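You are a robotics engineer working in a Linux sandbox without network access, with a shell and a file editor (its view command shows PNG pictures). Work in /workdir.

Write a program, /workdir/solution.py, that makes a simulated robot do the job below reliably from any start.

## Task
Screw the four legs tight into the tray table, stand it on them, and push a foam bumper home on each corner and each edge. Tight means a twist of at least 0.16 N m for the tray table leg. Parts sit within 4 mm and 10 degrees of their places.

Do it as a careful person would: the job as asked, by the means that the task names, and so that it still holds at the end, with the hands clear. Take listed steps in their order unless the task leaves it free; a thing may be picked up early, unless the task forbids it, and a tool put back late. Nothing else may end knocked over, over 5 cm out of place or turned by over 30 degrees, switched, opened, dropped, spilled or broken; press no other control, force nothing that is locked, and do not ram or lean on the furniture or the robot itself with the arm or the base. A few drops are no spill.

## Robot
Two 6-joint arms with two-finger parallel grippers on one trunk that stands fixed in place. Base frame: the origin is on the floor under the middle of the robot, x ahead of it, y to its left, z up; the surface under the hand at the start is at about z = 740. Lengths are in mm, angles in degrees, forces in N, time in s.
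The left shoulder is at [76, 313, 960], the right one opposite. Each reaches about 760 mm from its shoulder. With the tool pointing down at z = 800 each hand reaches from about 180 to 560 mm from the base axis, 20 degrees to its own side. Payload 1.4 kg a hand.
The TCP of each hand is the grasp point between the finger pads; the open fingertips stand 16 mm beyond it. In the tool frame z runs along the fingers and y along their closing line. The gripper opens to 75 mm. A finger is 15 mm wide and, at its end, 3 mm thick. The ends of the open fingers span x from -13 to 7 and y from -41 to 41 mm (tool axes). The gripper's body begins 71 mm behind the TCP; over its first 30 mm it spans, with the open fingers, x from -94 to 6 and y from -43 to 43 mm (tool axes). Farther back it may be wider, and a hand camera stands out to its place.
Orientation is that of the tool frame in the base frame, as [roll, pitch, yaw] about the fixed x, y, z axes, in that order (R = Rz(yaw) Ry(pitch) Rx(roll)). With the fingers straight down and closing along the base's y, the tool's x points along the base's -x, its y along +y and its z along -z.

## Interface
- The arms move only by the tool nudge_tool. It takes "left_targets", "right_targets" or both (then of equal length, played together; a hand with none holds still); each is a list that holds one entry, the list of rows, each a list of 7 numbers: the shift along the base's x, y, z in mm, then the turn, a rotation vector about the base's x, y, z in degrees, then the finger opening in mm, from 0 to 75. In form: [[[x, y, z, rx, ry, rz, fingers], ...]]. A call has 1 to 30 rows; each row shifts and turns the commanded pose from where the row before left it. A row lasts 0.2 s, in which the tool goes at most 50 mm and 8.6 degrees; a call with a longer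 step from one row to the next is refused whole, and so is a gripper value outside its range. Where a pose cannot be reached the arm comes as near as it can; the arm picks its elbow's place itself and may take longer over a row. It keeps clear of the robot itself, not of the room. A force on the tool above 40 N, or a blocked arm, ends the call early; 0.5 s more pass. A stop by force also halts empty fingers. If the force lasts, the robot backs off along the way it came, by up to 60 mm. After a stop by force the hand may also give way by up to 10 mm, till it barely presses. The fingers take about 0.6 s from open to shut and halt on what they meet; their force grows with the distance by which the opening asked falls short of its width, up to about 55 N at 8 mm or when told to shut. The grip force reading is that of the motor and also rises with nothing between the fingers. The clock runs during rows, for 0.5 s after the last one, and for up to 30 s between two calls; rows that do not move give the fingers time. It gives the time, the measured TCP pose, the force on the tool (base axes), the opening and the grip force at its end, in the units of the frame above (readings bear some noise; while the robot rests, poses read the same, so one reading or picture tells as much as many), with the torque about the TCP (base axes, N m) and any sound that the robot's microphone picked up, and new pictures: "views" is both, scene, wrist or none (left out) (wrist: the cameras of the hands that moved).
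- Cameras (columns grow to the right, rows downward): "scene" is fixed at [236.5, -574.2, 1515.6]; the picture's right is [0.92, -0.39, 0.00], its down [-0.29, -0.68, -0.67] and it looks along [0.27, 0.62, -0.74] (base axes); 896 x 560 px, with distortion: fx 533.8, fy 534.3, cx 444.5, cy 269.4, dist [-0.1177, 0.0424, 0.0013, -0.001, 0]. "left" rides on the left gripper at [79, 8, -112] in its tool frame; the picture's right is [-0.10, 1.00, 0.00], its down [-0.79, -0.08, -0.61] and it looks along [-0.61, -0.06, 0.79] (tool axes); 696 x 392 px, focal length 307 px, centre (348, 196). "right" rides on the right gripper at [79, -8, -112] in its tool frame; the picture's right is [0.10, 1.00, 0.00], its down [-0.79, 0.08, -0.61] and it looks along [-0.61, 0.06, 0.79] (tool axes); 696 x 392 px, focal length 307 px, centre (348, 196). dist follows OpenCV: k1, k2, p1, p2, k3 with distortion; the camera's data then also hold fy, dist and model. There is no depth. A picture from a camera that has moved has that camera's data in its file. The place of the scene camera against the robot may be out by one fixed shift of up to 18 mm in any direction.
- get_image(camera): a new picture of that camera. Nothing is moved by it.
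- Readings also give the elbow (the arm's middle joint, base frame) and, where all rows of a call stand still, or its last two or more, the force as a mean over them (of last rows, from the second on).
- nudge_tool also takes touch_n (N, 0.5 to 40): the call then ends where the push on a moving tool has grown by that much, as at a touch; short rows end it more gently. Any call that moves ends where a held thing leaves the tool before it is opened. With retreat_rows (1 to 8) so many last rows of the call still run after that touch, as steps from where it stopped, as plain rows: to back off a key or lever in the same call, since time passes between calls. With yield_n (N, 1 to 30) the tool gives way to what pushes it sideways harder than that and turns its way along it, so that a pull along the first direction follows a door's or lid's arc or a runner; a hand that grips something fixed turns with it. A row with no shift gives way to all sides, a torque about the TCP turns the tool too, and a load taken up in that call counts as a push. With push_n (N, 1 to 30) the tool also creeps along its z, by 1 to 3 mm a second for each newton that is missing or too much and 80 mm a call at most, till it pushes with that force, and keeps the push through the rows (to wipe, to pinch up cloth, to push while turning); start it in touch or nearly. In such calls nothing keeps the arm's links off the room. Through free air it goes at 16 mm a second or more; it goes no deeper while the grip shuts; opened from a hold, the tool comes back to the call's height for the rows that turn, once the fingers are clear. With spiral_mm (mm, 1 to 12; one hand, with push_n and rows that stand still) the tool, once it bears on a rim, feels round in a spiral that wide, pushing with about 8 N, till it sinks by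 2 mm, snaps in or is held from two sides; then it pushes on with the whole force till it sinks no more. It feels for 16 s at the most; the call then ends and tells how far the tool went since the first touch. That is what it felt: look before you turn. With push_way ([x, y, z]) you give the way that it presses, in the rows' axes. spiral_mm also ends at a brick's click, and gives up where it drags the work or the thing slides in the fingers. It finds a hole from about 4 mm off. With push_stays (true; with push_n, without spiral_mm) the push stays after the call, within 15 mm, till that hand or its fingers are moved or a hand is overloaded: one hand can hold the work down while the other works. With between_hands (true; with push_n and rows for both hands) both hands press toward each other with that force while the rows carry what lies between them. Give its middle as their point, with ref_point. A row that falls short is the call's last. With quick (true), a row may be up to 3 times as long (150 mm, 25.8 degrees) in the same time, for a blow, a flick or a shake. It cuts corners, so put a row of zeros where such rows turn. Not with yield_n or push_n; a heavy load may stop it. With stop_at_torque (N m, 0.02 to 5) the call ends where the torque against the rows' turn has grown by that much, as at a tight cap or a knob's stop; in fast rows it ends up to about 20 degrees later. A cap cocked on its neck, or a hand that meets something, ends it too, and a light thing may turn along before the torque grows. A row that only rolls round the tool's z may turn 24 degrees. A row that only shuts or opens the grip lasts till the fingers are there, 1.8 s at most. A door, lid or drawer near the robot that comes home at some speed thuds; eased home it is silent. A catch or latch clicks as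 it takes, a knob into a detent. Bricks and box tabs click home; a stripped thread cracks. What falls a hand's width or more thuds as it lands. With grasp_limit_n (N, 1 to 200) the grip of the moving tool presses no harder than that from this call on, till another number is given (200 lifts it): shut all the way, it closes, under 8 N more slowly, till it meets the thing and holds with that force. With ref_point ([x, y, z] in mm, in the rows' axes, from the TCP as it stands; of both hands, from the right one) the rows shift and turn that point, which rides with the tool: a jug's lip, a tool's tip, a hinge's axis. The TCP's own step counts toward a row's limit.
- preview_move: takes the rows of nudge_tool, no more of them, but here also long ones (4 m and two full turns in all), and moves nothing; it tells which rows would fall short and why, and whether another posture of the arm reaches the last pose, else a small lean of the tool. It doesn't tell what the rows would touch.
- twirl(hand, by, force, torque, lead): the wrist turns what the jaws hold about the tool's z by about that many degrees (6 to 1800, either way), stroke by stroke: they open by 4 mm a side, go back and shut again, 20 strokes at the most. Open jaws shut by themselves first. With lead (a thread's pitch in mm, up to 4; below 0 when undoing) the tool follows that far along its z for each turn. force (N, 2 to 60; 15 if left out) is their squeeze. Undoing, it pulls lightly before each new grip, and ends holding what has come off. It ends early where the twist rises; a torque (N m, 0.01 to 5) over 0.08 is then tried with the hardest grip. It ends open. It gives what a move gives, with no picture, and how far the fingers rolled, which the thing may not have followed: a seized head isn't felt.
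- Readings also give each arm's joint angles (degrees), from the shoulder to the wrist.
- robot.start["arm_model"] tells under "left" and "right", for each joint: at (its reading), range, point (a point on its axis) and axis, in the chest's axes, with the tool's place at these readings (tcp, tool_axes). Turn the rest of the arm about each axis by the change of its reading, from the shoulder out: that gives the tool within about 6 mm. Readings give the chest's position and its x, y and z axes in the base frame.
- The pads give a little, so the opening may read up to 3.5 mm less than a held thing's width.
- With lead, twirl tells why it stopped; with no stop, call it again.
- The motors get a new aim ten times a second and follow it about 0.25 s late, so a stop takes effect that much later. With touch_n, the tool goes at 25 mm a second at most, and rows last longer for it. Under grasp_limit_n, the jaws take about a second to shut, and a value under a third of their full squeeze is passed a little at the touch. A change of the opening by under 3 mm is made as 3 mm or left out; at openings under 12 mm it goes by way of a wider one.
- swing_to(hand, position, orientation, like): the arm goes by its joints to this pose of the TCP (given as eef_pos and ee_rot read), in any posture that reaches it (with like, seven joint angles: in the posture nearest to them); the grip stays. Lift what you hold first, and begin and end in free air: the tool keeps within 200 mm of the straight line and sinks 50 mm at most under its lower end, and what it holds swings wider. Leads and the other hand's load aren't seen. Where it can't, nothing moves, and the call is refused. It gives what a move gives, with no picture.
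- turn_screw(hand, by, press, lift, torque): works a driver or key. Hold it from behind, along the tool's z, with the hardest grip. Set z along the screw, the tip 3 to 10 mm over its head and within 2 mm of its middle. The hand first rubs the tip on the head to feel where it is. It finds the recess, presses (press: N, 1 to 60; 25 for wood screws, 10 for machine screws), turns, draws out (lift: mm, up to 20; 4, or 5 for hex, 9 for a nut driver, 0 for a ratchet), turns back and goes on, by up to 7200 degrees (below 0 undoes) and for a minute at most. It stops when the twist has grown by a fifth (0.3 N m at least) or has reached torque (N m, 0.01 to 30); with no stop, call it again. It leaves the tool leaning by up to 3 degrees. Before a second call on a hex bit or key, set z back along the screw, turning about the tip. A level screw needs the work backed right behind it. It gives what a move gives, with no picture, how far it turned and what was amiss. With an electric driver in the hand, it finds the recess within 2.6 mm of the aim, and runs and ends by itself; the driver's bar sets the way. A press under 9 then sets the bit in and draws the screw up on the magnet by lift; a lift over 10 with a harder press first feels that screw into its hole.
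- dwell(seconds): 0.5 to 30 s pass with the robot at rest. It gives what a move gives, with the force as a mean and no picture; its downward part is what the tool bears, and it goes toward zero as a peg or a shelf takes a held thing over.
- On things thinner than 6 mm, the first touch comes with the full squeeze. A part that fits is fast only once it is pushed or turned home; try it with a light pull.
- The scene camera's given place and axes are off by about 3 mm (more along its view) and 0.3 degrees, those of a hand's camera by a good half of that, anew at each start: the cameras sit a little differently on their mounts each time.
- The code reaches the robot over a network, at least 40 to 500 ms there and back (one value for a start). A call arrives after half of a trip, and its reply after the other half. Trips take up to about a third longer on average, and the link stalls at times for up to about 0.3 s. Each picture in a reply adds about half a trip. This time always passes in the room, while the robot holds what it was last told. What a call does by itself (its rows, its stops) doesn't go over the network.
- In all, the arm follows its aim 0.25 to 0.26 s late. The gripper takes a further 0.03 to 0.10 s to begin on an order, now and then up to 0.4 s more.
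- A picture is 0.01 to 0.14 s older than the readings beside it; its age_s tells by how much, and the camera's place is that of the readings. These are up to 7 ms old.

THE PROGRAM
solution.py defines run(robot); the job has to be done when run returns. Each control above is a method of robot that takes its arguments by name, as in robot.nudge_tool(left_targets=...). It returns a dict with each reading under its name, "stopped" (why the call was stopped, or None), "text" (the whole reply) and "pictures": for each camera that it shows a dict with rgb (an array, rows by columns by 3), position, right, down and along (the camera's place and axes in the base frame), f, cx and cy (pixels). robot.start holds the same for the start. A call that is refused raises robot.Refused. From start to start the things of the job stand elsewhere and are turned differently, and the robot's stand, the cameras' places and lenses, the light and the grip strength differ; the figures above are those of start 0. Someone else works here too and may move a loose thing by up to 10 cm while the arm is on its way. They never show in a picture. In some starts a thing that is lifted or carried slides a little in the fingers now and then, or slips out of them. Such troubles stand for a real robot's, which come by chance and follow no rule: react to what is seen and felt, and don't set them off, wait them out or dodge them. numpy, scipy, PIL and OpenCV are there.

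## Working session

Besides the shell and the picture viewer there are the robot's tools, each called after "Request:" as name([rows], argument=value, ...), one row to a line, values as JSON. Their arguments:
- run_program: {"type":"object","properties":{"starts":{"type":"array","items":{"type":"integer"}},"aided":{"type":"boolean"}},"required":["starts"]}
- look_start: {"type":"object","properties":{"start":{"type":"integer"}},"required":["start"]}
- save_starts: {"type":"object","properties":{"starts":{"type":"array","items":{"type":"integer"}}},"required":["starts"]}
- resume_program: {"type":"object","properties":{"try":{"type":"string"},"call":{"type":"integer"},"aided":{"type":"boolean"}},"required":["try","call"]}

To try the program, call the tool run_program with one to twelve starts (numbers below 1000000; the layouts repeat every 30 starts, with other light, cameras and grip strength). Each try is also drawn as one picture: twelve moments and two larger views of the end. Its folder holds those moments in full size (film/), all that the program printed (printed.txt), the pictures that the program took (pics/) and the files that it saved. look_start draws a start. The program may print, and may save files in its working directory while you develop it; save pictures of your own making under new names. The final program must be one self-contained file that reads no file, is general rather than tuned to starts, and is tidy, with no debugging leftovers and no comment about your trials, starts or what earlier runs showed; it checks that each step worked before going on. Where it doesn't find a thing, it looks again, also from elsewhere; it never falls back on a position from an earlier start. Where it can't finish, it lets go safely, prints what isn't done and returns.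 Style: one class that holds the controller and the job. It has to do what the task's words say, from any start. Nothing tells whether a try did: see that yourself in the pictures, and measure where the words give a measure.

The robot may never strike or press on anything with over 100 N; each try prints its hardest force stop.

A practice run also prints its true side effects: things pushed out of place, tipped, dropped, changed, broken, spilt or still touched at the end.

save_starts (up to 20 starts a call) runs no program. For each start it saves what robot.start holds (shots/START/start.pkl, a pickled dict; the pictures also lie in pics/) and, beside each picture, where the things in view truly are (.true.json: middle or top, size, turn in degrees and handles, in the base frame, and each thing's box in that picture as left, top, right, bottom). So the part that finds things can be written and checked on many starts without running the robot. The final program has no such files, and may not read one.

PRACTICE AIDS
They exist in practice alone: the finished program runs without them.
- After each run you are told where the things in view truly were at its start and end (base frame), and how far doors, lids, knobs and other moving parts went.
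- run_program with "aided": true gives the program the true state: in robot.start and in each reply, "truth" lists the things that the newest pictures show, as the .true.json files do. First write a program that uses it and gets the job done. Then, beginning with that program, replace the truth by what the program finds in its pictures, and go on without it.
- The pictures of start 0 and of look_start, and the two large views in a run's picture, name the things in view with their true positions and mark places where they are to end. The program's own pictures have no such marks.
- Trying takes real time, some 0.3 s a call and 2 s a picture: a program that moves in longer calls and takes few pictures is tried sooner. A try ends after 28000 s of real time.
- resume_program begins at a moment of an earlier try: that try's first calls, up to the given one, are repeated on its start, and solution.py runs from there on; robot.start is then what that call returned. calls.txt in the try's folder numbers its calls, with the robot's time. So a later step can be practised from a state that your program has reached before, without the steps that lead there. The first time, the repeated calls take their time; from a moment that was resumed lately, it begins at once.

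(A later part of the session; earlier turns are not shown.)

```bash
cd /workdir; cat > summ.py <<'E'
import json,glob,pickle
for s in range(30):
    try: d=json.load(open(f'shots/{s}/pics/000_scene.true.json'))
    except: continue
    st=pickle.load(open(f'shots/{s}/start.pkl','rb'))
    print('==',s,st['left_eef_pos'],st['right_eef_pos'],st['pictures']['scene']['position'],st['chest position'])
    for t in d['things']:
        print('   ',t['name'][:18].ljust(18),t['centre'],t['size'],t['yaw'],t['tilt'],t['foot_top_z'])
E
python3 summ.py | head -130; python3 summ.py | grep -E "==|top|board"
```

```text
== 0 [242.6, 483.7, 1001.4] [266.4, -54.4, 961.2] [ 236.5 -574.2 1515.6] [-0.0, -0.1, 959.8]
    tray table top     [460.0, 60.0, 760.0] [330.0, 230.0, 28.0] -90.0 0 [746.0, 774.0]
    tray table leg     [553.0, 462.0, 761.0] [32.0, 32.0, 130.0] -27.0 91 [741.0, 781.0]
    tray table leg     [754.0, 419.0, 756.0] [32.0, 32.0, 130.0] -5.0 91 [734.0, 777.0]
    tray table leg     [553.0, 269.0, 762.0] [32.0, 32.0, 130.0] -94.0 91 [744.0, 779.0]
    tray table leg     [571.0, 352.0, 762.0] [32.0, 32.0, 130.0] -36.0 91 [739.0, 784.0]
    corner bumper      [421.0, 294.0, 762.0] [85.0, 33.0, 60.0] 45.0 90 [746.0, 779.0]
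    corner bumper      [421.0, 394.0, 762.0] [85.0, 33.0, 60.0] 45.0 90 [746.0, 779.0]
    corner bumper      [331.0, 294.0, 762.0] [85.0, 33.0, 60.0] 45.0 90 [746.0, 779.0]
    corner bumper      [331.0, 394.0, 762.0] [85.0, 33.0, 60.0] 45.0 90 [746.0, 779.0]
    long edge bumper   [460.0, -161.0, 762.0] [226.0, 33.0, 30.0] 0.0 92 [745.0, 779.0]
    short edge bumper  [380.0, -286.0, 762.0] [126.0, 33.0, 30.0] 0.0 92 [745.0, 779.0]
    long edge bumper   [460.0, -223.0, 762.0] [226.0, 33.0, 30.0] 0.0 92 [745.0, 779.0]
    short edge bumper  [540.0, -286.0, 762.0] [126.0, 33.0, 30.0] 0.0 92 [745.0, 779.0]
    work board         [460.0, 60.0, 743.0] [840.0, 350.0, 6.0] -90.0 0 [740.0, 746.0]
== 1 [251.7, 473.8, 960.5] [312.7, -116.9, 993.3] [ 275.7 -660.4 1443.7] [0.1, 0.0, 960.0]
    tray table top     [453.0, 21.0, 760.0] [330.0, 230.0, 28.0] 175.0 0 [746.0, 774.0]
    tray table leg     [632.0, 401.0, 761.0] [32.0, 32.0, 130.0] -175.0 90 [745.0, 778.0]
    tray table leg     [535.0, 184.0, 762.0] [32.0, 32.0, 130.0] 158.0 91 [745.0, 778.0]
    tray table leg     [593.0, 339.0, 762.0] [32.0, 32.0, 130.0] 146.0 91 [745.0, 778.0]
    tray table leg     [590.0, 251.0, 762.0] [32.0, 32.0, 130.0] -157.0 91 [745.0, 778.0]
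    corner bumper      [421.0, 244.0, 762.0] [85.0, 33.0, 60.0] 45.0 90 [746.0, 779.0]
    corner bumper      [421.0, 344.0, 762.0] [85.0, 33.0, 60.0] 45.0 90 [746.0, 779.0]
    corner bumper      [331.0, 244.0, 762.0] [85.0, 33.0, 60.0] 45.0 90 [746.0, 779.0]
    corner bumper      [331.0, 344.0, 762.0] [85.0, 33.0, 60.0] 45.0 90 [746.0, 779.0]
    long edge bumper   [460.0, -211.0, 762.0] [226.0, 33.0, 30.0] 0.0 92 [745.0, 779.0]
    short edge bumper  [380.0, -336.0, 762.0] [126.0, 33.0, 30.0] 0.0 92 [745.0, 779.0]
    long edge bumper   [460.0, -273.0, 762.0] [226.0, 33.0, 30.0] 0.0 92 [745.0, 779.0]
    short edge bumper  [540.0, -336.0, 762.0] [126.0, 33.0, 30.0] 0.0 92 [745.0, 779.0]
    work board         [460.0, 10.0, 743.0] [840.0, 350.0, 6.0] -90.0 0 [740.0, 746.0]
== 2 [304.5, 134.2, 1003.6] [350.2, -178.9, 961.0] [ 128.9  790.6 1402.2] [0.0, -0.1, 960.0]
    tray table top     [360.0, -40.0, 760.0] [330.0, 230.0, 28.0] -90.0 0 [746.0, 774.0]
    tray table leg     [507.0, 170.0, 761.0] [32.0, 32.0, 130.0] 173.0 91 [742.0, 781.0]
    tray table leg     [354.0, 388.0, 760.0] [32.0, 32.0, 130.0] -176.0 96 [736.0, 784.0]
    tray table leg     [462.0, 328.0, 762.0] [32.0, 32.0, 130.0] -57.0 91 [742.0, 781.0]
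    tray table leg     [213.0, 442.0, 756.0] [32.0, 32.0, 130.0] -80.0 91 [736.0, 775.0]
    corner bumper      [321.0, 194.0, 762.0] [85.0, 33.0, 60.0] 45.0 90 [746.0, 779.0]
    corner bumper      [321.0, 294.0, 762.0] [85.0, 33.0, 60.0] 45.0 90 [746.0, 779.0]
    corner bumper      [231.0, 194.0, 762.0] [85.0, 33.0, 60.0] 45.0 90 [746.0, 779.0]
    corner bumper      [231.0, 294.0, 762.0] [85.0, 33.0, 60.0] 45.0 90 [746.0, 779.0]
    long edge bumper   [360.0, -261.0, 762.0] [226.0, 33.0, 30.0] 0.0 92 [745.0, 779.0]
    short edge bumper  [280.0, -386.0, 762.0] [126.0, 33.0, 30.0] 0.0 92 [745.0, 779.0]
    long edge bumper   [360.0, -323.0, 762.0] [226.0, 33.0, 30.0] 0.0 92 [745.0, 779.0]
    short edge bumper  [440.0, -386.0, 762.0] [126.0, 33.0, 30.0] 0.0 92 [745.0, 779.0]
    work board         [360.0, -40.0, 743.0] [840.0, 350.0, 6.0] -90.0 0 [740.0, 746.0]
    tray table leaflet [728.0, -60.0, 873.0] [420.0, 193.0, 265.0] -88.0 0 [740.0, 1005.0]
== 3 [282.4, 428.7, 958.5] [346.9, -186.7, 960.9] [-423.5 -768.7 2125.9] [-0.1, 0.1, 959.9]
    tray table top     [460.0, -90.0, 760.0] [330.0, 230.0, 28.0] -90.0 0 [746.0, 774.0]
    tray table leg     [640.0, 57.0, 760.0] [32.0, 32.0, 130.0] 95.0 96 [737.0, 784.0]
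    tray table leg     [589.0, 165.0, 761.0] [32.0, 32.0, 130.0] 168.0 91 [742.0, 781.0]
    tray table leg     [658.0, 226.0, 756.0] [32.0, 32.0, 130.0] 86.0 91 [739.0, 772.0]
    tray table leg     [517.0, 315.0, 761.0] [32.0, 32.0, 130.0] -137.0 91 [741.0, 782.0]
    corner bumper      [421.0, 144.0, 762.0] [85.0, 33.0, 60.0] 45.0 90 [746.0, 779.0]
    corner bumper      [421.0, 244.0, 762.0] [85.0, 33.0, 60.0] 45.0 90 [746.0, 779.0]
    corner bumper      [331.0, 144.0, 762.0] [85.0, 33.0, 60.0] 45.0 90 [746.0, 779.0]
    corner bumper      [331.0, 244.0, 762.0] [85.0, 33.0, 60.0] 45.0 90 [746.0, 779.0]
    long edge bumper   [460.0, -311.0, 762.0] [226.0, 33.0, 30.0] 0.0 92 [745.0, 779.0]
    short edge bumper  [380.0, -436.0, 762.0] [126.0, 33.0, 30.0] 0.0 92 [745.0, 779.0]
    long edge bumper   [460.0, -373.0, 762.0] [226.0, 33.0, 30.0] 0.0 92 [745.0, 779.0]
    short edge bumper  [540.0, -436.0, 762.0] [126.0, 33.0, 30.0] 0.0 92 [745.0, 779.0]
    work board         [460.0, -90.0, 743.0] [840.0, 350.0, 6.0] -90.0 0 [740.0, 746.0]
== 4 [289.7, 165.1, 988.8] [322.3, -84.0, 963.5] [-155.1 1084.1 1571.2] [-0.1, 0.0, 959.9]
    tray table top     [410.0, 110.0, 760.0] [330.0, 230.0, 28.0] -90.0 0 [746.0, 774.0]
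    tray table leg     [416.0, 525.0, 761.0] [32.0, 32.0, 130.0] 175.0 90 [742.0, 780.0]
    tray table leg     [572.0, 203.0, 761.0] [32.0, 32.0, 130.0] -144.0 91 [741.0, 781.0]
    tray table leg     [583.0, 89.0, 761.0] [32.0, 32.0, 130.0] -133.0 91 [741.0, 781.0]
    tray table leg     [513.0, 523.0, 761.0] [32.0, 32.0, 130.0] 102.0 92 [740.0, 782.0]
    corner bumper      [371.0, 344.0, 762.0] [85.0, 33.0, 60.0] 45.0 90 [746.0, 779.0]
    corner bumper      [371.0, 444.0, 762.0] [85.0, 33.0, 60.0] 45.0 90 [746.0, 779.0]
    corner bumper      [281.0, 344.0, 762.0] [85.0, 33.0, 60.0] 45.0 90 [746.0, 779.0]
    corner bumper      [281.0, 444.0, 762.0] [85.0, 33.0, 60.0] 45.0 90 [746.0, 779.0]
    long edge bumper   [410.0, -111.0, 762.0] [226.0, 33.0, 30.0] 0.0 92 [745.0, 779.0]
    short edge bumper  [330.0, -236.0, 762.0] [126.0, 33.0, 30.0] 0.0 92 [745.0, 779.0]
    long edge bumper   [410.0, -173.0, 762.0] [226.0, 33.0, 30.0] 0.0 92 [745.0, 779.0]
    short edge bumper  [490.0, -236.0, 762.0] [126.0, 33.0, 30.0] 0.0 92 [745.0, 779.0]
    work board         [410.0, 110.0, 743.0] [840.0, 350.0, 6.0] -90.0 0 [740.0, 746.0]
== 5 [356.5, 238.3, 961.0] [267.9, -70.6, 988.1] [-264.6 -646.3 2239.3] [0.1, 0.0, 959.9]
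    tray table top     [360.0, 60.0, 760.0] [330.0, 230.0, 28.0] -90.0 0 [746.0, 774.0]
    tray table leg     [406.0, 440.0, 761.0] [32.0, 32.0, 130.0] 136.0 91 [742.0, 781.0]
    tray table leg     [580.0, 20.0, 756.0] [32.0, 32.0, 130.0] 155.0 91 [737.0, 774.0]
    tray table leg     [405.0, 385.0, 811.0] [32.0, 32.0, 130.0] 12.0 0 [746.0, 876.0]
    tray table leg     [482.0, 381.0, 762.0] [32.0, 32.0, 130.0] -148.0 91 [742.0, 781.0]
    corner bumper      [321.0, 294.0, 762.0] [85.0, 33.0, 60.0] 45.0 90 [746.0, 779.0]
    corner bumper      [321.0, 394.0, 762.0] [85.0, 33.0, 60.0] 45.0 90 [746.0, 779.0]
    corner bumper      [231.0, 294.0, 762.0] [85.0, 33.0, 60.0] 45.0 90 [746.0, 779.0]
    corner bumper      [231.0, 394.0, 762.0] [85.0, 33.0, 60.0] 45.0 90 [746.0, 779.0]
    long edge bumper   [360.0, -161.0, 762.0] [226.0, 33.0, 30.0] 0.0 92 [745.0, 779.0]
    short edge bumper  [280.0, -286.0, 762.0] [126.0, 33.0, 30.0] 0.0 92 [745.0, 779.0]
    long edge bumper   [360.0, -223.0, 762.0] [226.0, 33.0, 30.0] 0.0 92 [745.0, 779.0]
    short edge bumper  [440.0, -286.0, 762.0] [126.0, 33.0, 30.0] 0.0 92 [745.0, 779.0]
    work board         [360.0, 60.0, 743.0] [840.0, 350.0, 6.0] -90.0 0 [740.0, 746.0]
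    tray table leaflet [710.0, 86.0, 873.0] [420.0, 193.0, 265.0] -96.0 0 [740.0, 1005.0]
== 6 [344.5, 194.0, 961.2] [318.2, -99.3, 961.2] [-270.9 1096.7 1541.3] [-0.2, -0.1, 960.0]
    tray table top     [360.0, 110.0, 760.0] [330.0, 230.0, 28.0] -90.0 0 [746.0, 774.0]
    tray table leg     [547.0, 486.0, 760.0] [32.0, 32.0, 130.0] -76.0 95 [736.0, 785.0]
    tray table leg     [396.0, 598.0, 756.0] [32.0, 32.0, 130.0] -93.0 91 [734.0, 777.0]
    tray table leg     [555.0, 151.0, 759.0] [32.0, 32.0, 130.0] -17.0 88 [734.0, 783.0]
    tray table leg     [519.0, 272.0, 762.0] [32.0, 32.0, 130.0] -5.0 91 [738.0, 785.0]
    corner bumper      [321.0, 344.0, 762.0] [85.0, 33.0, 60.0] 45.0 90 [746.0, 779.0]
    corner bumper      [321.0, 444.0, 762.0] [85.0, 33.0, 60.0] 45.0 90 [746.0, 779.0]
    corner bumper      [231.0, 344.0, 762.0] [85.0, 33.0, 60.0] 45.0 90 [746.0, 779.0]
    corner bumper      [231.0, 444.0, 762.0] [85.0, 33.0, 60.0] 45.0 90 [746.0, 779.0]
    long edge bumper   [360.0, -111.0, 762.0] [226.0, 33.0, 30.0] 0.0 92 [745.0, 779.0]
    short edge bumper  [280.0, -236.0, 762.0] [126.0, 33.0, 30.0] 0.0 92 [745.0, 779.0]
    long edge bumper   [360.0, -173.0, 762.0] [226.0, 33.0, 30.0] 0.0 92 [745.0, 779.0]
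    short edge bumper  [440.0, -236.0, 762.0] [126.0, 33.0, 30.0] 0.0 92 [745.0, 779.0]
    work board         [360.0, 110.0, 743.0] [840.0, 350.0, 6.0] -90.0 0 [740.0, 746.0]
    tray table leaflet [684.0, 120.0, 873.0] [420.0, 193.0, 265.0] -90.0 0 [740.0, 1005.0]
== 7 [313.6, 116.6, 963.0] [301.4, -139.5, 962.7] [  61.3  675.9 1452.4] [0.0, 0.1, 960.0]
    tray table top     [346.0, -53.0, 760.0] [330.0, 230.0, 28.0] 93.0 0 [746.0, 774.0]
    tray table leg     [545.0, 278.0, 761.0] [32.0, 32.0, 130.0] 106.0 91 [742.0, 781.0]
    tray table leg     [565.0, 337.0, 761.0] [32.0, 32.0, 130.0] 99.0 91 [741.0, 781.0]
    tray table leg     [457.0, 247.0, 762.0] [32.0, 32.0, 130.0] -168.0 91 [743.0, 780.0]
    tray table leg     [435.0, 388.0, 760.0] [32.0, 32.0, 130.0] -176.0 96 [736.0, 784.0]
    corner bumper      [371.0, 194.0, 762.0] [85.0, 33.0, 60.0] 45.0 90 [746.0, 779.0]
    corner bumper      [371.0, 294.0, 762.0] [85.0, 33.0, 60.0] 45.0 90 [746.0, 779.0]
    corner bumper      [281.0, 194.0, 762.0] [85.0, 33.0, 60.0] 45.0 90 [746.0, 779.0]
    corner bumper      [281.0, 294.0, 762.0] [85.0, 33.0, 60.0] 45.0 90 [746.0, 779.0]
    long edge bumper   [410.0, -261.0, 762.0] [226.0, 33.0, 30.0] 0.0 92 [745.0, 779.0]
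    short edge bumper  [330.0, -386.0, 762.0] [126.0, 33.0, 30.0] 0.0 92 [745.0, 779.0]
    long edge bumper   [410.0, -323.0, 762.0] [226.0, 33.0, 30.0] 0.0 92 [745.0, 779.0]
    short edge bumper  [490.0, -386.0, 762.0] [126.0, 33.0, 30.0] 0.0 92 [745.0, 779.0]
    work board         [410.0, -40.0, 743.0] [840.0, 350.0, 6.0] -90.0 0 [740.0, 746.0]
== 8 [284.2, 178.2, 1003.2] [256.4, -94.3, 1011.8] [ 157.8  775.5 1459.5] [0.1, 0.1, 960.0]
    tray table top     [358.0, 12.0, 760.0] [330.0, 230.0, 28.0] 177.0 0 [746.0, 774.0]
    tray table leg     [346.0, 177.0, 761.0] [32.0, 32.0, 130.0] -116.0 91 [742.0, 781.0]
    tray table leg     [517.0, 385.0, 761.0] [32.0, 32.0, 130.0] -56.0 90 [742.0, 781.0]
    tray table leg     [519.0, 196.0, 761.0] [32.0, 32.0, 130.0] -97.0 92 [741.0, 782.0]
    tray table leg     [422.0, 359.0, 762.0] [32.0, 32.0, 130.0] 152.0 91 [743.0, 780.0]
    corner bumper      [321.0, 294.0, 762.0] [85.0, 33.0, 60.0] 45.0 90 [746.0, 779.0]
== 0 [242.6, 483.7, 1001.4] [266.4, -54.4, 961.2] [ 236.5 -574.2 1515.6] [-0.0, -0.1, 959.8]
    tray table top     [460.0, 60.0, 760.0] [330.0, 230.0, 28.0] -90.0 0 [746.0, 774.0]
    work board         [460.0, 60.0, 743.0] [840.0, 350.0, 6.0] -90.0 0 [740.0, 746.0]
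== 1 [251.7, 473.8, 960.5] [312.7, -116.9, 993.3] [ 275.7 -660.4 1443.7] [0.1, 0.0, 960.0]
    tray table top     [453.0, 21.0, 760.0] [330.0, 230.0, 28.0] 175.0 0 [746.0, 774.0]
    work board         [460.0, 10.0, 743.0] [840.0, 350.0, 6.0] -90.0 0 [740.0, 746.0]
== 2 [304.5, 134.2, 1003.6] [350.2, -178.9, 961.0] [ 128.9  790.6 1402.2] [0.0, -0.1, 960.0]
    tray table top     [360.0, -40.0, 760.0] [330.0, 230.0, 28.0] -90.0 0 [746.0, 774.0]
    work board         [360.0, -40.0, 743.0] [840.0, 350.0, 6.0] -90.0 0 [740.0, 746.0]
== 3 [282.4, 428.7, 958.5] [346.9, -186.7, 960.9] [-423.5 -768.7 2125.9] [-0.1, 0.1, 959.9]
    tray table top     [460.0, -90.0, 760.0] [330.0, 230.0, 28.0] -90.0 0 [746.0, 774.0]
    work board         [460.0, -90.0, 743.0] [840.0, 350.0, 6.0] -90.0 0 [740.0, 746.0]
== 4 [289.7, 165.1, 988.8] [322.3, -84.0, 963.5] [-155.1 1084.1 1571.2] [-0.1, 0.0, 959.9]
    tray table top     [410.0, 110.0, 760.0] [330.0, 230.0, 28.0] -90.0 0 [746.0, 774.0]
    work board         [410.0, 110.0, 743.0] [840.0, 350.0, 6.0] -90.0 0 [740.0, 746.0]
== 5 [356.5, 238.3, 961.0] [267.9, -70.6, 988.1] [-264.6 -646.3 2239.3] [0.1, 0.0, 959.9]
    tray table top     [360.0, 60.0, 760.0] [330.0, 230.0, 28.0] -90.0 0 [746.0, 774.0]
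    work board         [360.0, 60.0, 743.0] [840.0, 350.0, 6.0] -90.0 0 [740.0, 746.0]
== 6 [344.5, 194.0, 961.2] [318.2, -99.3, 961.2] [-270.9 1096.7 1541.3] [-0.2, -0.1, 960.0]
    tray table top     [360.0, 110.0, 760.0] [330.0, 230.0, 28.0] -90.0 0 [746.0, 774.0]
    work board         [360.0, 110.0, 743.0] [840.0, 350.0, 6.0] -90.0 0 [740.0, 746.0]
== 7 [313.6, 116.6, 963.0] [301.4, -139.5, 962.7] [  61.3  675.9 1452.4] [0.0, 0.1, 960.0]
    tray table top     [346.0, -53.0, 760.0] [330.0, 230.0, 28.0] 93.0 0 [746.0, 774.0]
    work board         [410.0, -40.0, 743.0] [840.0, 350.0, 6.0] -90.0 0 [740.0, 746.0]
== 8 [284.2, 178.2, 1003.2] [256.4, -94.3, 1011.8] [ 157.8  775.5 1459.5] [0.1, 0.1, 960.0]
    tray table top     [358.0, 12.0, 760.0] [330.0, 230.0, 28.0] 177.0 0 [746.0, 774.0]
    work board         [360.0, 60.0, 743.0] [840.0, 350.0, 6.0] -90.0 0 [740.0, 746.0]
== 9 [280.5, 435.5, 958.4] [351.1, -177.4, 961.8] [ 268.   261.8 1788.5] [0.1, 0.0, 960.0]
    tray table top     [442.0, -51.0, 760.0] [330.0, 230.0, 28.0] 82.0 0 [746.0, 774.0]
    work board         [460.0, -40.0, 743.0] [840.0, 350.0, 6.0] -90.0 0 [740.0, 746.0]
== 10 [281.1, 281.1, 960.7] [269.2, -52.4, 961.2] [ 273.3 -633.5 1350.2] [0.1, -0.0, 960.1]
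    tray table top     [310.0, 109.0, 760.0] [330.0, 230.0, 28.0] -90.0 0 [746.0, 774.0]
    work board         [360.0, 110.0, 743.0] [840.0, 350.0, 6.0] -90.0 0 [740.0, 746.0]
== 11 [293.7, 155.3, 1021.4] [260.6, -78.9, 992.4] [ 236.2  865.7 1411. ] [0.0, 0.1, 960.1]
    tray table top     [330.0, 56.0, 760.0] [330.0, 230.0, 28.0] 88.0 0 [746.0, 774.0]
    work board         [360.0, 60.0, 743.0] [840.0, 350.0, 6.0] -90.0 0 [740.0, 746.0]
== 12 [318.4, 235.2, 961.1] [267.3, -63.2, 960.6] [ 244.6 1166.6 1653.1] [-0.1, 0.1, 960.0]
    tray table top     [460.0, 110.0, 760.0] [330.0, 230.0, 28.0] -90.0 0 [746.0, 774.0]
    work board         [460.0, 110.0, 743.0] [840.0, 350.0, 6.0] -90.0 0 [740.0, 746.0]
== 13 [323.7, 87.5, 961.9] [337.2, -208.7, 960.4] [-443.8  984.6 1918.1] [0.1, 0.1, 960.0]
    tray table top     [410.0, -40.0, 760.0] [330.0, 230.0, 28.0] -90.0 0 [746.0, 774.0]
    work board         [410.0, -40.0, 743.0] [840.0, 350.0, 6.0] -90.0 0 [740.0, 746.0]
== 14 [291.2, 267.2, 983.2] [268.5, -48.1, 964.0] [ 125.2  841.4 1441. ] [0.0, 0.0, 960.2]
    tray table top     [444.0, 110.0, 760.0] [330.0, 230.0, 28.0] 0.0 0 [746.0, 774.0]
    work board         [410.0, 110.0, 743.0] [840.0, 350.0, 6.0] -90.0 0 [740.0, 746.0]
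== 15 [272.4, 443.2, 957.5] [351.9, -176.5, 961.3] [ -36.5 1051.8 2119. ] [-0.0, 0.1, 959.9]
    tray table top     [460.0, -40.0, 760.0] [330.0, 230.0, 28.0] -90.0 0 [746.0, 774.0]
    work board         [460.0, -40.0, 743.0] [840.0, 350.0, 6.0] -90.0 0 [740.0, 746.0]
== 16 [301.7, 392.2, 956.9] [301.8, -254.6, 994.4] [ -336.6 -1237.   1809. ] [-0.1, 0.0, 960.0]
    tray table top     [360.0, -90.0, 760.0] [330.0, 230.0, 28.0] -90.0 0 [746.0, 774.0]
    work board         [360.0, -90.0, 743.0] [840.0, 350.0, 6.0] -90.0 0 [740.0, 746.0]
== 17 [252.8, 477.0, 990.4] [317.4, -97.1, 962.0] [ 264.7  591.1 1640.1] [0.0, -0.3, 960.1]
    tray table top     [471.0, 25.0, 760.0] [330.0, 230.0, 28.0] 9.0 0 [746.0, 774.0]
    work board         [460.0, 60.0, 743.0] [840.0, 350.0, 6.0] -90.0 0 [740.0, 746.0]
== 18 [298.5, 148.9, 961.0] [268.5, -53.4, 989.8] [-391.2  621.4 2213. ] [-0.0, 0.1, 960.0]
    tray table top     [410.0, 60.0, 760.0] [330.0, 230.0, 28.0] -90.0 0 [746.0, 774.0]
    work board         [410.0, 60.0, 743.0] [840.0, 350.0, 6.0] -90.0 0 [740.0, 746.0]
== 19 [286.7, 418.1, 961.2] [289.0, -167.2, 1006.3] [ -24.1 -922.9 1641.3] [0.2, 0.2, 960.0]
    tray table top     [484.0, -111.0, 760.0] [330.0, 230.0, 28.0] 88.0 0 [746.0, 774.0]
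    work board         [510.0, -90.0, 743.0] [840.0, 350.0, 6.0] -90.0 0 [740.0, 746.0]
== 20 [346.4, 191.4, 961.0] [306.7, -125.9, 961.7] [  39.2  741.6 1376.1] [0.0, 0.1, 960.0]
    tray table top     [360.0, 60.0, 760.0] [330.0, 230.0, 28.0] -90.0 0 [746.0, 774.0]
    work board         [360.0, 60.0, 743.0] [840.0, 350.0, 6.0] -90.0 0 [740.0, 746.0]
== 21 [320.8, 85.6, 963.2] [330.2, -215.4, 961.9] [-160.4 1130.  2026.4] [-0.1, -0.1, 959.8]
    tray table top     [313.0, -53.0, 760.0] [330.0, 230.0, 28.0] 86.0 0 [746.0, 774.0]
    work board         [360.0, -40.0, 743.0] [840.0, 350.0, 6.0] -90.0 0 [740.0, 746.0]
== 22 [308.9, 122.5, 961.3] [297.7, -151.8, 1008.3] [  27.1  671.5 1428.3] [0.1, 0.0, 960.2]
    tray table top     [360.0, 10.0, 760.0] [330.0, 230.0, 28.0] -90.0 0 [746.0, 774.0]
    work board         [360.0, 10.0, 743.0] [840.0, 350.0, 6.0] -90.0 0 [740.0, 746.0]
== 23 [312.8, 119.6, 962.0] [300.3, -143.6, 961.8] [ 212.5 -938.7 1719. ] [0.0, 0.1, 959.9]
    tray table top     [380.0, -65.0, 760.0] [330.0, 230.0, 28.0] -178.0 0 [746.0, 774.0]
    work board         [360.0, -40.0, 743.0] [840.0, 350.0, 6.0] -90.0 0 [740.0, 746.0]
== 24 [261.4, 463.8, 957.6] [306.4, -125.8, 961.3] [  89.7 -620.9 1401.7] [0.0, -0.0, 960.1]
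    tray table top     [460.0, 10.0, 760.0] [330.0, 230.0, 28.0] -90.0 0 [746.0, 774.0]
    work board         [460.0, 10.0, 743.0] [840.0, 350.0, 6.0] -90.0 0 [740.0, 746.0]
== 25 [330.3, 215.5, 960.5] [267.4, -39.5, 961.5] [  75.9 1179.4 1705. ] [0.0, 0.1, 960.0]
    tray table top     [460.0, 160.0, 760.0] [330.0, 230.0, 28.0] -90.0 0 [746.0, 774.0]
    work board         [460.0, 160.0, 743.0] [840.0, 350.0, 6.0] -90.0 0 [740.0, 746.0]
== 26 [249.3, 477.3, 959.0] [308.3, -121.2, 962.1] [   8.2 -940.4 1529.1] [-0.1, 0.0, 960.0]
    tray table top     [461.0, 20.0, 760.0] [330.0, 230.0, 28.0] -169.0 0 [746.0, 774.0]
    work board         [460.0, 10.0, 743.0] [840.0, 350.0, 6.0] -90.0 0 [740.0, 746.0]
== 27 [325.6, 226.8, 960.1] [261.6, -78.9, 999.4] [  40.4 -892.1 1587.1] [-0.0, 0.0, 960.1]
    tray table top     [460.0, 60.0, 760.0] [330.0, 230.0, 28.0] -90.0 0 [746.0, 774.0]
    work board         [460.0, 60.0, 743.0] [840.0, 350.0, 6.0] -90.0 0 [740.0, 746.0]
== 28 [362.1, 300.3, 960.4] [270.4, -44.6, 997.8] [ 177.6  -26.7 1795.1] [-0.1, -0.1, 959.9]
    tray table top     [360.0, 60.0, 760.0] [330.0, 230.0, 28.0] -90.0 0 [746.0, 774.0]
    work board         [360.0, 60.0, 743.0] [840.0, 350.0, 6.0] -90.0 0 [740.0, 746.0]
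== 29 [357.7, 265.4, 962.5] [258.8, -84.3, 992.1] [-436.7 -701.8 2114.5] [0.1, 0.1, 960.0]
    tray table top     [390.0, 58.0, 760.0] [330.0, 230.0, 28.0] -93.0 0 [746.0, 774.0]
    work board         [360.0, 60.0, 743.0] [840.0, 350.0, 6.0] -90.0 0 [740.0, 746.0]Traceback (most recent call last):
  File "/workdir/summ.py", line 8, in <module>
    print('   ',t['name'][:18].ljust(18),t['centre'],t['size'],t['yaw'],t['tilt'],t['foot_top_z'])
    ~~~~~^^^^^^^^^^^^^^^^^^^^^^^^^^^^^^^^^^^^^^^^^^^^^^^^^^^^^^^^^^^^^^^^^^^^^^^^^^^^^^^^^^^^^^^^^
BrokenPipeError: [Errno 32] Broken pipe
```

```bash
cd /workdir; cat > maps.py <<'E'
import json,pickle,cv2,numpy as np
tiles=[]
for s in range(30):
    th={}
    things=[]
    for c in ('scene','left','right'):
        for t in json.load(open(f'shots/{s}/pics/000_{c}.true.json'))['things']:
            k=(t['name'],tuple(t['centre']))
            if k not in th: th[k]=1; things.append(t)
    im=np.full((270,360,3),255,np.uint8)
    P=lambda x,y:(int(180-(y-50)*0.27),int(260-x*0.27))
    for sy in (300,-300):
        cv2.circle(im,P(60,sy),4,(0,0,0),-1)
        cv2.circle(im,P(60,sy),int(520*.27),(200,200,200),1)
    for t in sorted(things,key=lambda t:-t['size'][0]):
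        x,y,z=t['centre'];a=np.radians(t['yaw']);sx,sy,sz=t['size']
        col=(0,0,0)
        if 'leg' in t['name']:
            col=(0,0,255)
            if t['tilt']>45 and t['tilt']<135: sx,sy=32,130
        elif 'corner' in t['name']: sx,sy=60,60;a=0;col=(0,150,0)
        elif 'bumper' in t['name']: sy=30;col=(0,150,0)
        elif 'top' in t['name']: col=(0,100,200)
        pts=[P(x+np.cos(a)*u*sx/2-np.sin(a)*v*sy/2,y+np.sin(a)*u*sx/2+np.cos(a)*v*sy/2) for u,v in((1,1),(1,-1),(-1,-1),(-1,1))]
        cv2.polylines(im,[np.array(pts)],True,col,1)
    cv2.putText(im,str(s),(5,20),0,0.7,(0,0,0),2)
    cv2.rectangle(im,(0,0),(359,269),(0,0,0))
    tiles.append(im)
    print(s,[(t['centre'],t['yaw'],t['tilt']) for t in things if 'leg' in t['name']], [t['centre'] for t in things if 'leaf' in t['name']], set(t['name'] for t in things)-{'tray table leg','tray table top','corner bumper','long edge bumper','short edge bumper','work board','tray table leaflet'})
cv2.imwrite('pics/maps.png',np.vstack([np.hstack(tiles[i*5:i*5+5]) for i in range(6)]))
ims=[cv2.imread(f'shots/{s}/pics/000_scene.png') for s in range(30)]
for k in range(3):
    cv2.imwrite(f'pics/sc{k}.png',np.vstack([np.hstack([cv2.resize(ims[(k*12+r*3+c)%30],(640,400),interpolation=cv2.INTER_AREA) for c in range(3)]) for r in range(4)]))
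E
python3 maps.py
```

```text
0 [([553.0, 462.0, 761.0], -27.0, 91), ([754.0, 419.0, 756.0], -5.0, 91), ([553.0, 269.0, 762.0], -94.0, 91), ([571.0, 352.0, 762.0], -36.0, 91)] [] set()
1 [([632.0, 401.0, 761.0], -175.0, 90), ([535.0, 184.0, 762.0], 158.0, 91), ([593.0, 339.0, 762.0], 146.0, 91), ([590.0, 251.0, 762.0], -157.0, 91)] [] set()
2 [([507.0, 170.0, 761.0], 173.0, 91), ([354.0, 388.0, 760.0], -176.0, 96), ([462.0, 328.0, 762.0], -57.0, 91), ([213.0, 442.0, 756.0], -80.0, 91)] [[728.0, -60.0, 873.0]] set()
3 [([640.0, 57.0, 760.0], 95.0, 96), ([589.0, 165.0, 761.0], 168.0, 91), ([658.0, 226.0, 756.0], 86.0, 91), ([517.0, 315.0, 761.0], -137.0, 91)] [] set()
4 [([416.0, 525.0, 761.0], 175.0, 90), ([572.0, 203.0, 761.0], -144.0, 91), ([583.0, 89.0, 761.0], -133.0, 91), ([513.0, 523.0, 761.0], 102.0, 92)] [] set()
5 [([406.0, 440.0, 761.0], 136.0, 91), ([580.0, 20.0, 756.0], 155.0, 91), ([405.0, 385.0, 811.0], 12.0, 0), ([482.0, 381.0, 762.0], -148.0, 91)] [[710.0, 86.0, 873.0]] set()
6 [([547.0, 486.0, 760.0], -76.0, 95), ([396.0, 598.0, 756.0], -93.0, 91), ([555.0, 151.0, 759.0], -17.0, 88), ([519.0, 272.0, 762.0], -5.0, 91)] [[684.0, 120.0, 873.0]] set()
7 [([545.0, 278.0, 761.0], 106.0, 91), ([565.0, 337.0, 761.0], 99.0, 91), ([457.0, 247.0, 762.0], -168.0, 91), ([435.0, 388.0, 760.0], -176.0, 96)] [] set()
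8 [([346.0, 177.0, 761.0], -116.0, 91), ([517.0, 385.0, 761.0], -56.0, 90), ([519.0, 196.0, 761.0], -97.0, 92), ([422.0, 359.0, 762.0], 152.0, 91)] [[690.0, 79.0, 873.0]] set()
9 [([695.0, 113.0, 755.0], 164.0, 91), ([601.0, 373.0, 761.0], -163.0, 91), ([710.0, 46.0, 756.0], 167.0, 91), ([621.0, 272.0, 761.0], -117.0, 90)] [] set()
10 [([524.0, 506.0, 761.0], 89.0, 90), ([401.0, 413.0, 761.0], -168.0, 91), ([572.0, 440.0, 759.0], 54.0, 88), ([420.0, 496.0, 762.0], -156.0, 91)] [[683.0, 58.0, 873.0]] set()
11 [([414.0, 359.0, 761.0], 100.0, 91), ([286.0, 473.0, 761.0], 174.0, 91), ([528.0, 84.0, 761.0], 151.0, 90), ([530.0, 412.0, 761.0], -130.0, 90)] [] set()
12 [([705.0, 117.0, 756.0], 165.0, 91), ([622.0, 376.0, 761.0], 169.0, 91), ([304.0, 143.0, 762.0], -170.0, 91), ([424.0, 537.0, 760.0], -8.0, 95)] [] set()
13 [([614.0, 121.0, 758.0], 28.0, 88), ([477.0, 355.0, 761.0], -67.0, 91), ([555.0, 235.0, 761.0], -121.0, 91), ([575.0, 33.0, 761.0], -139.0, 91)] [] set()
14 [([509.0, 292.0, 761.0], -69.0, 91), ([457.0, 376.0, 761.0], -151.0, 91), ([468.0, 522.0, 761.0], -64.0, 90), ([228.0, 215.0, 760.0], -108.0, 83)] [] set()
15 [([536.0, 365.0, 761.0], -27.0, 90), ([627.0, 124.0, 761.0], 25.0, 91), ([630.0, 190.0, 761.0], -150.0, 90), ([557.0, 233.0, 762.0], 142.0, 91)] [] set()
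16 [([626.0, 155.0, 756.0], 143.0, 91), ([551.0, 20.0, 759.0], 24.0, 95), ([574.0, -80.0, 757.0], 32.0, 93), ([605.0, 79.0, 779.0], -38.0, 68)] [] set()
17 [([753.0, 330.0, 756.0], -32.0, 91), ([618.0, 298.0, 761.0], 67.0, 90), ([527.0, 192.0, 762.0], -106.0, 91), ([388.0, 192.0, 762.0], -87.0, 91)] [] set()
18 [([248.0, 129.0, 761.0], -32.0, 91), ([566.0, 124.0, 761.0], 166.0, 91), ([672.0, 282.0, 756.0], 163.0, 91), ([505.0, 277.0, 762.0], -59.0, 91)] [] set()
19 [([661.0, -21.0, 762.0], -68.0, 91), ([617.0, 254.0, 762.0], -137.0, 91), ([649.0, 88.0, 762.0], 158.0, 91), ([578.0, 155.0, 762.0], 163.0, 91)] [] set()
20 [([559.0, 31.0, 755.0], -5.0, 91), ([511.0, 285.0, 761.0], 169.0, 91), ([575.0, 162.0, 756.0], -26.0, 91), ([447.0, 292.0, 761.0], 18.0, 91)] [[710.0, 118.0, 873.0]] set()
21 [([400.0, 380.0, 761.0], -134.0, 91), ([414.0, 304.0, 761.0], -134.0, 91), ([537.0, 220.0, 761.0], -91.0, 86), ([513.0, 336.0, 761.0], 120.0, 91)] [[709.0, -97.0, 873.0]] set()
22 [([498.0, 287.0, 761.0], 95.0, 91), ([468.0, 377.0, 761.0], -96.0, 91), ([446.0, 215.0, 811.0], 16.0, 0), ([507.0, 191.0, 762.0], -177.0, 91)] [[710.0, 101.0, 873.0]] set()
23 [([423.0, 119.0, 761.0], -127.0, 91), ([421.0, 289.0, 761.0], -137.0, 91), ([584.0, 156.0, 756.0], 161.0, 91), ([418.0, 361.0, 761.0], -136.0, 91)] [] set()
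24 [([609.0, -80.0, 761.0], 169.0, 91), ([663.0, 329.0, 759.0], 66.0, 95), ([627.0, 216.0, 761.0], 154.0, 90), ([626.0, 382.0, 761.0], -120.0, 90)] [] set()
25 [([587.0, 557.0, 761.0], -58.0, 91), ([658.0, 495.0, 756.0], -94.0, 91), ([311.0, 179.0, 761.0], -21.0, 91), ([678.0, 321.0, 755.0], 161.0, 91)] [] set()
26 [([631.0, 239.0, 761.0], -62.0, 91), ([635.0, 308.0, 761.0], 84.0, 92), ([615.0, 398.0, 761.0], 103.0, 90), ([524.0, 385.0, 762.0], -170.0, 91)] [] set()
27 [([641.0, 461.0, 760.0], 79.0, 96), ([566.0, 469.0, 761.0], -52.0, 90), ([555.0, 295.0, 762.0], -179.0, 91), ([633.0, 100.0, 761.0], 27.0, 92)] [] set()
28 [([508.0, 444.0, 761.0], 108.0, 91), ([411.0, 402.0, 761.0], 154.0, 91), ([338.0, 480.0, 761.0], -5.0, 85), ([551.0, 352.0, 759.0], -105.0, 95)] [] set()
29 [([471.0, 365.0, 761.0], -75.0, 91), ([549.0, 331.0, 760.0], -71.0, 87), ([453.0, 297.0, 761.0], -106.0, 91), ([410.0, 451.0, 761.0], -32.0, 91)] [[697.0, 13.0, 873.0]] set()
```

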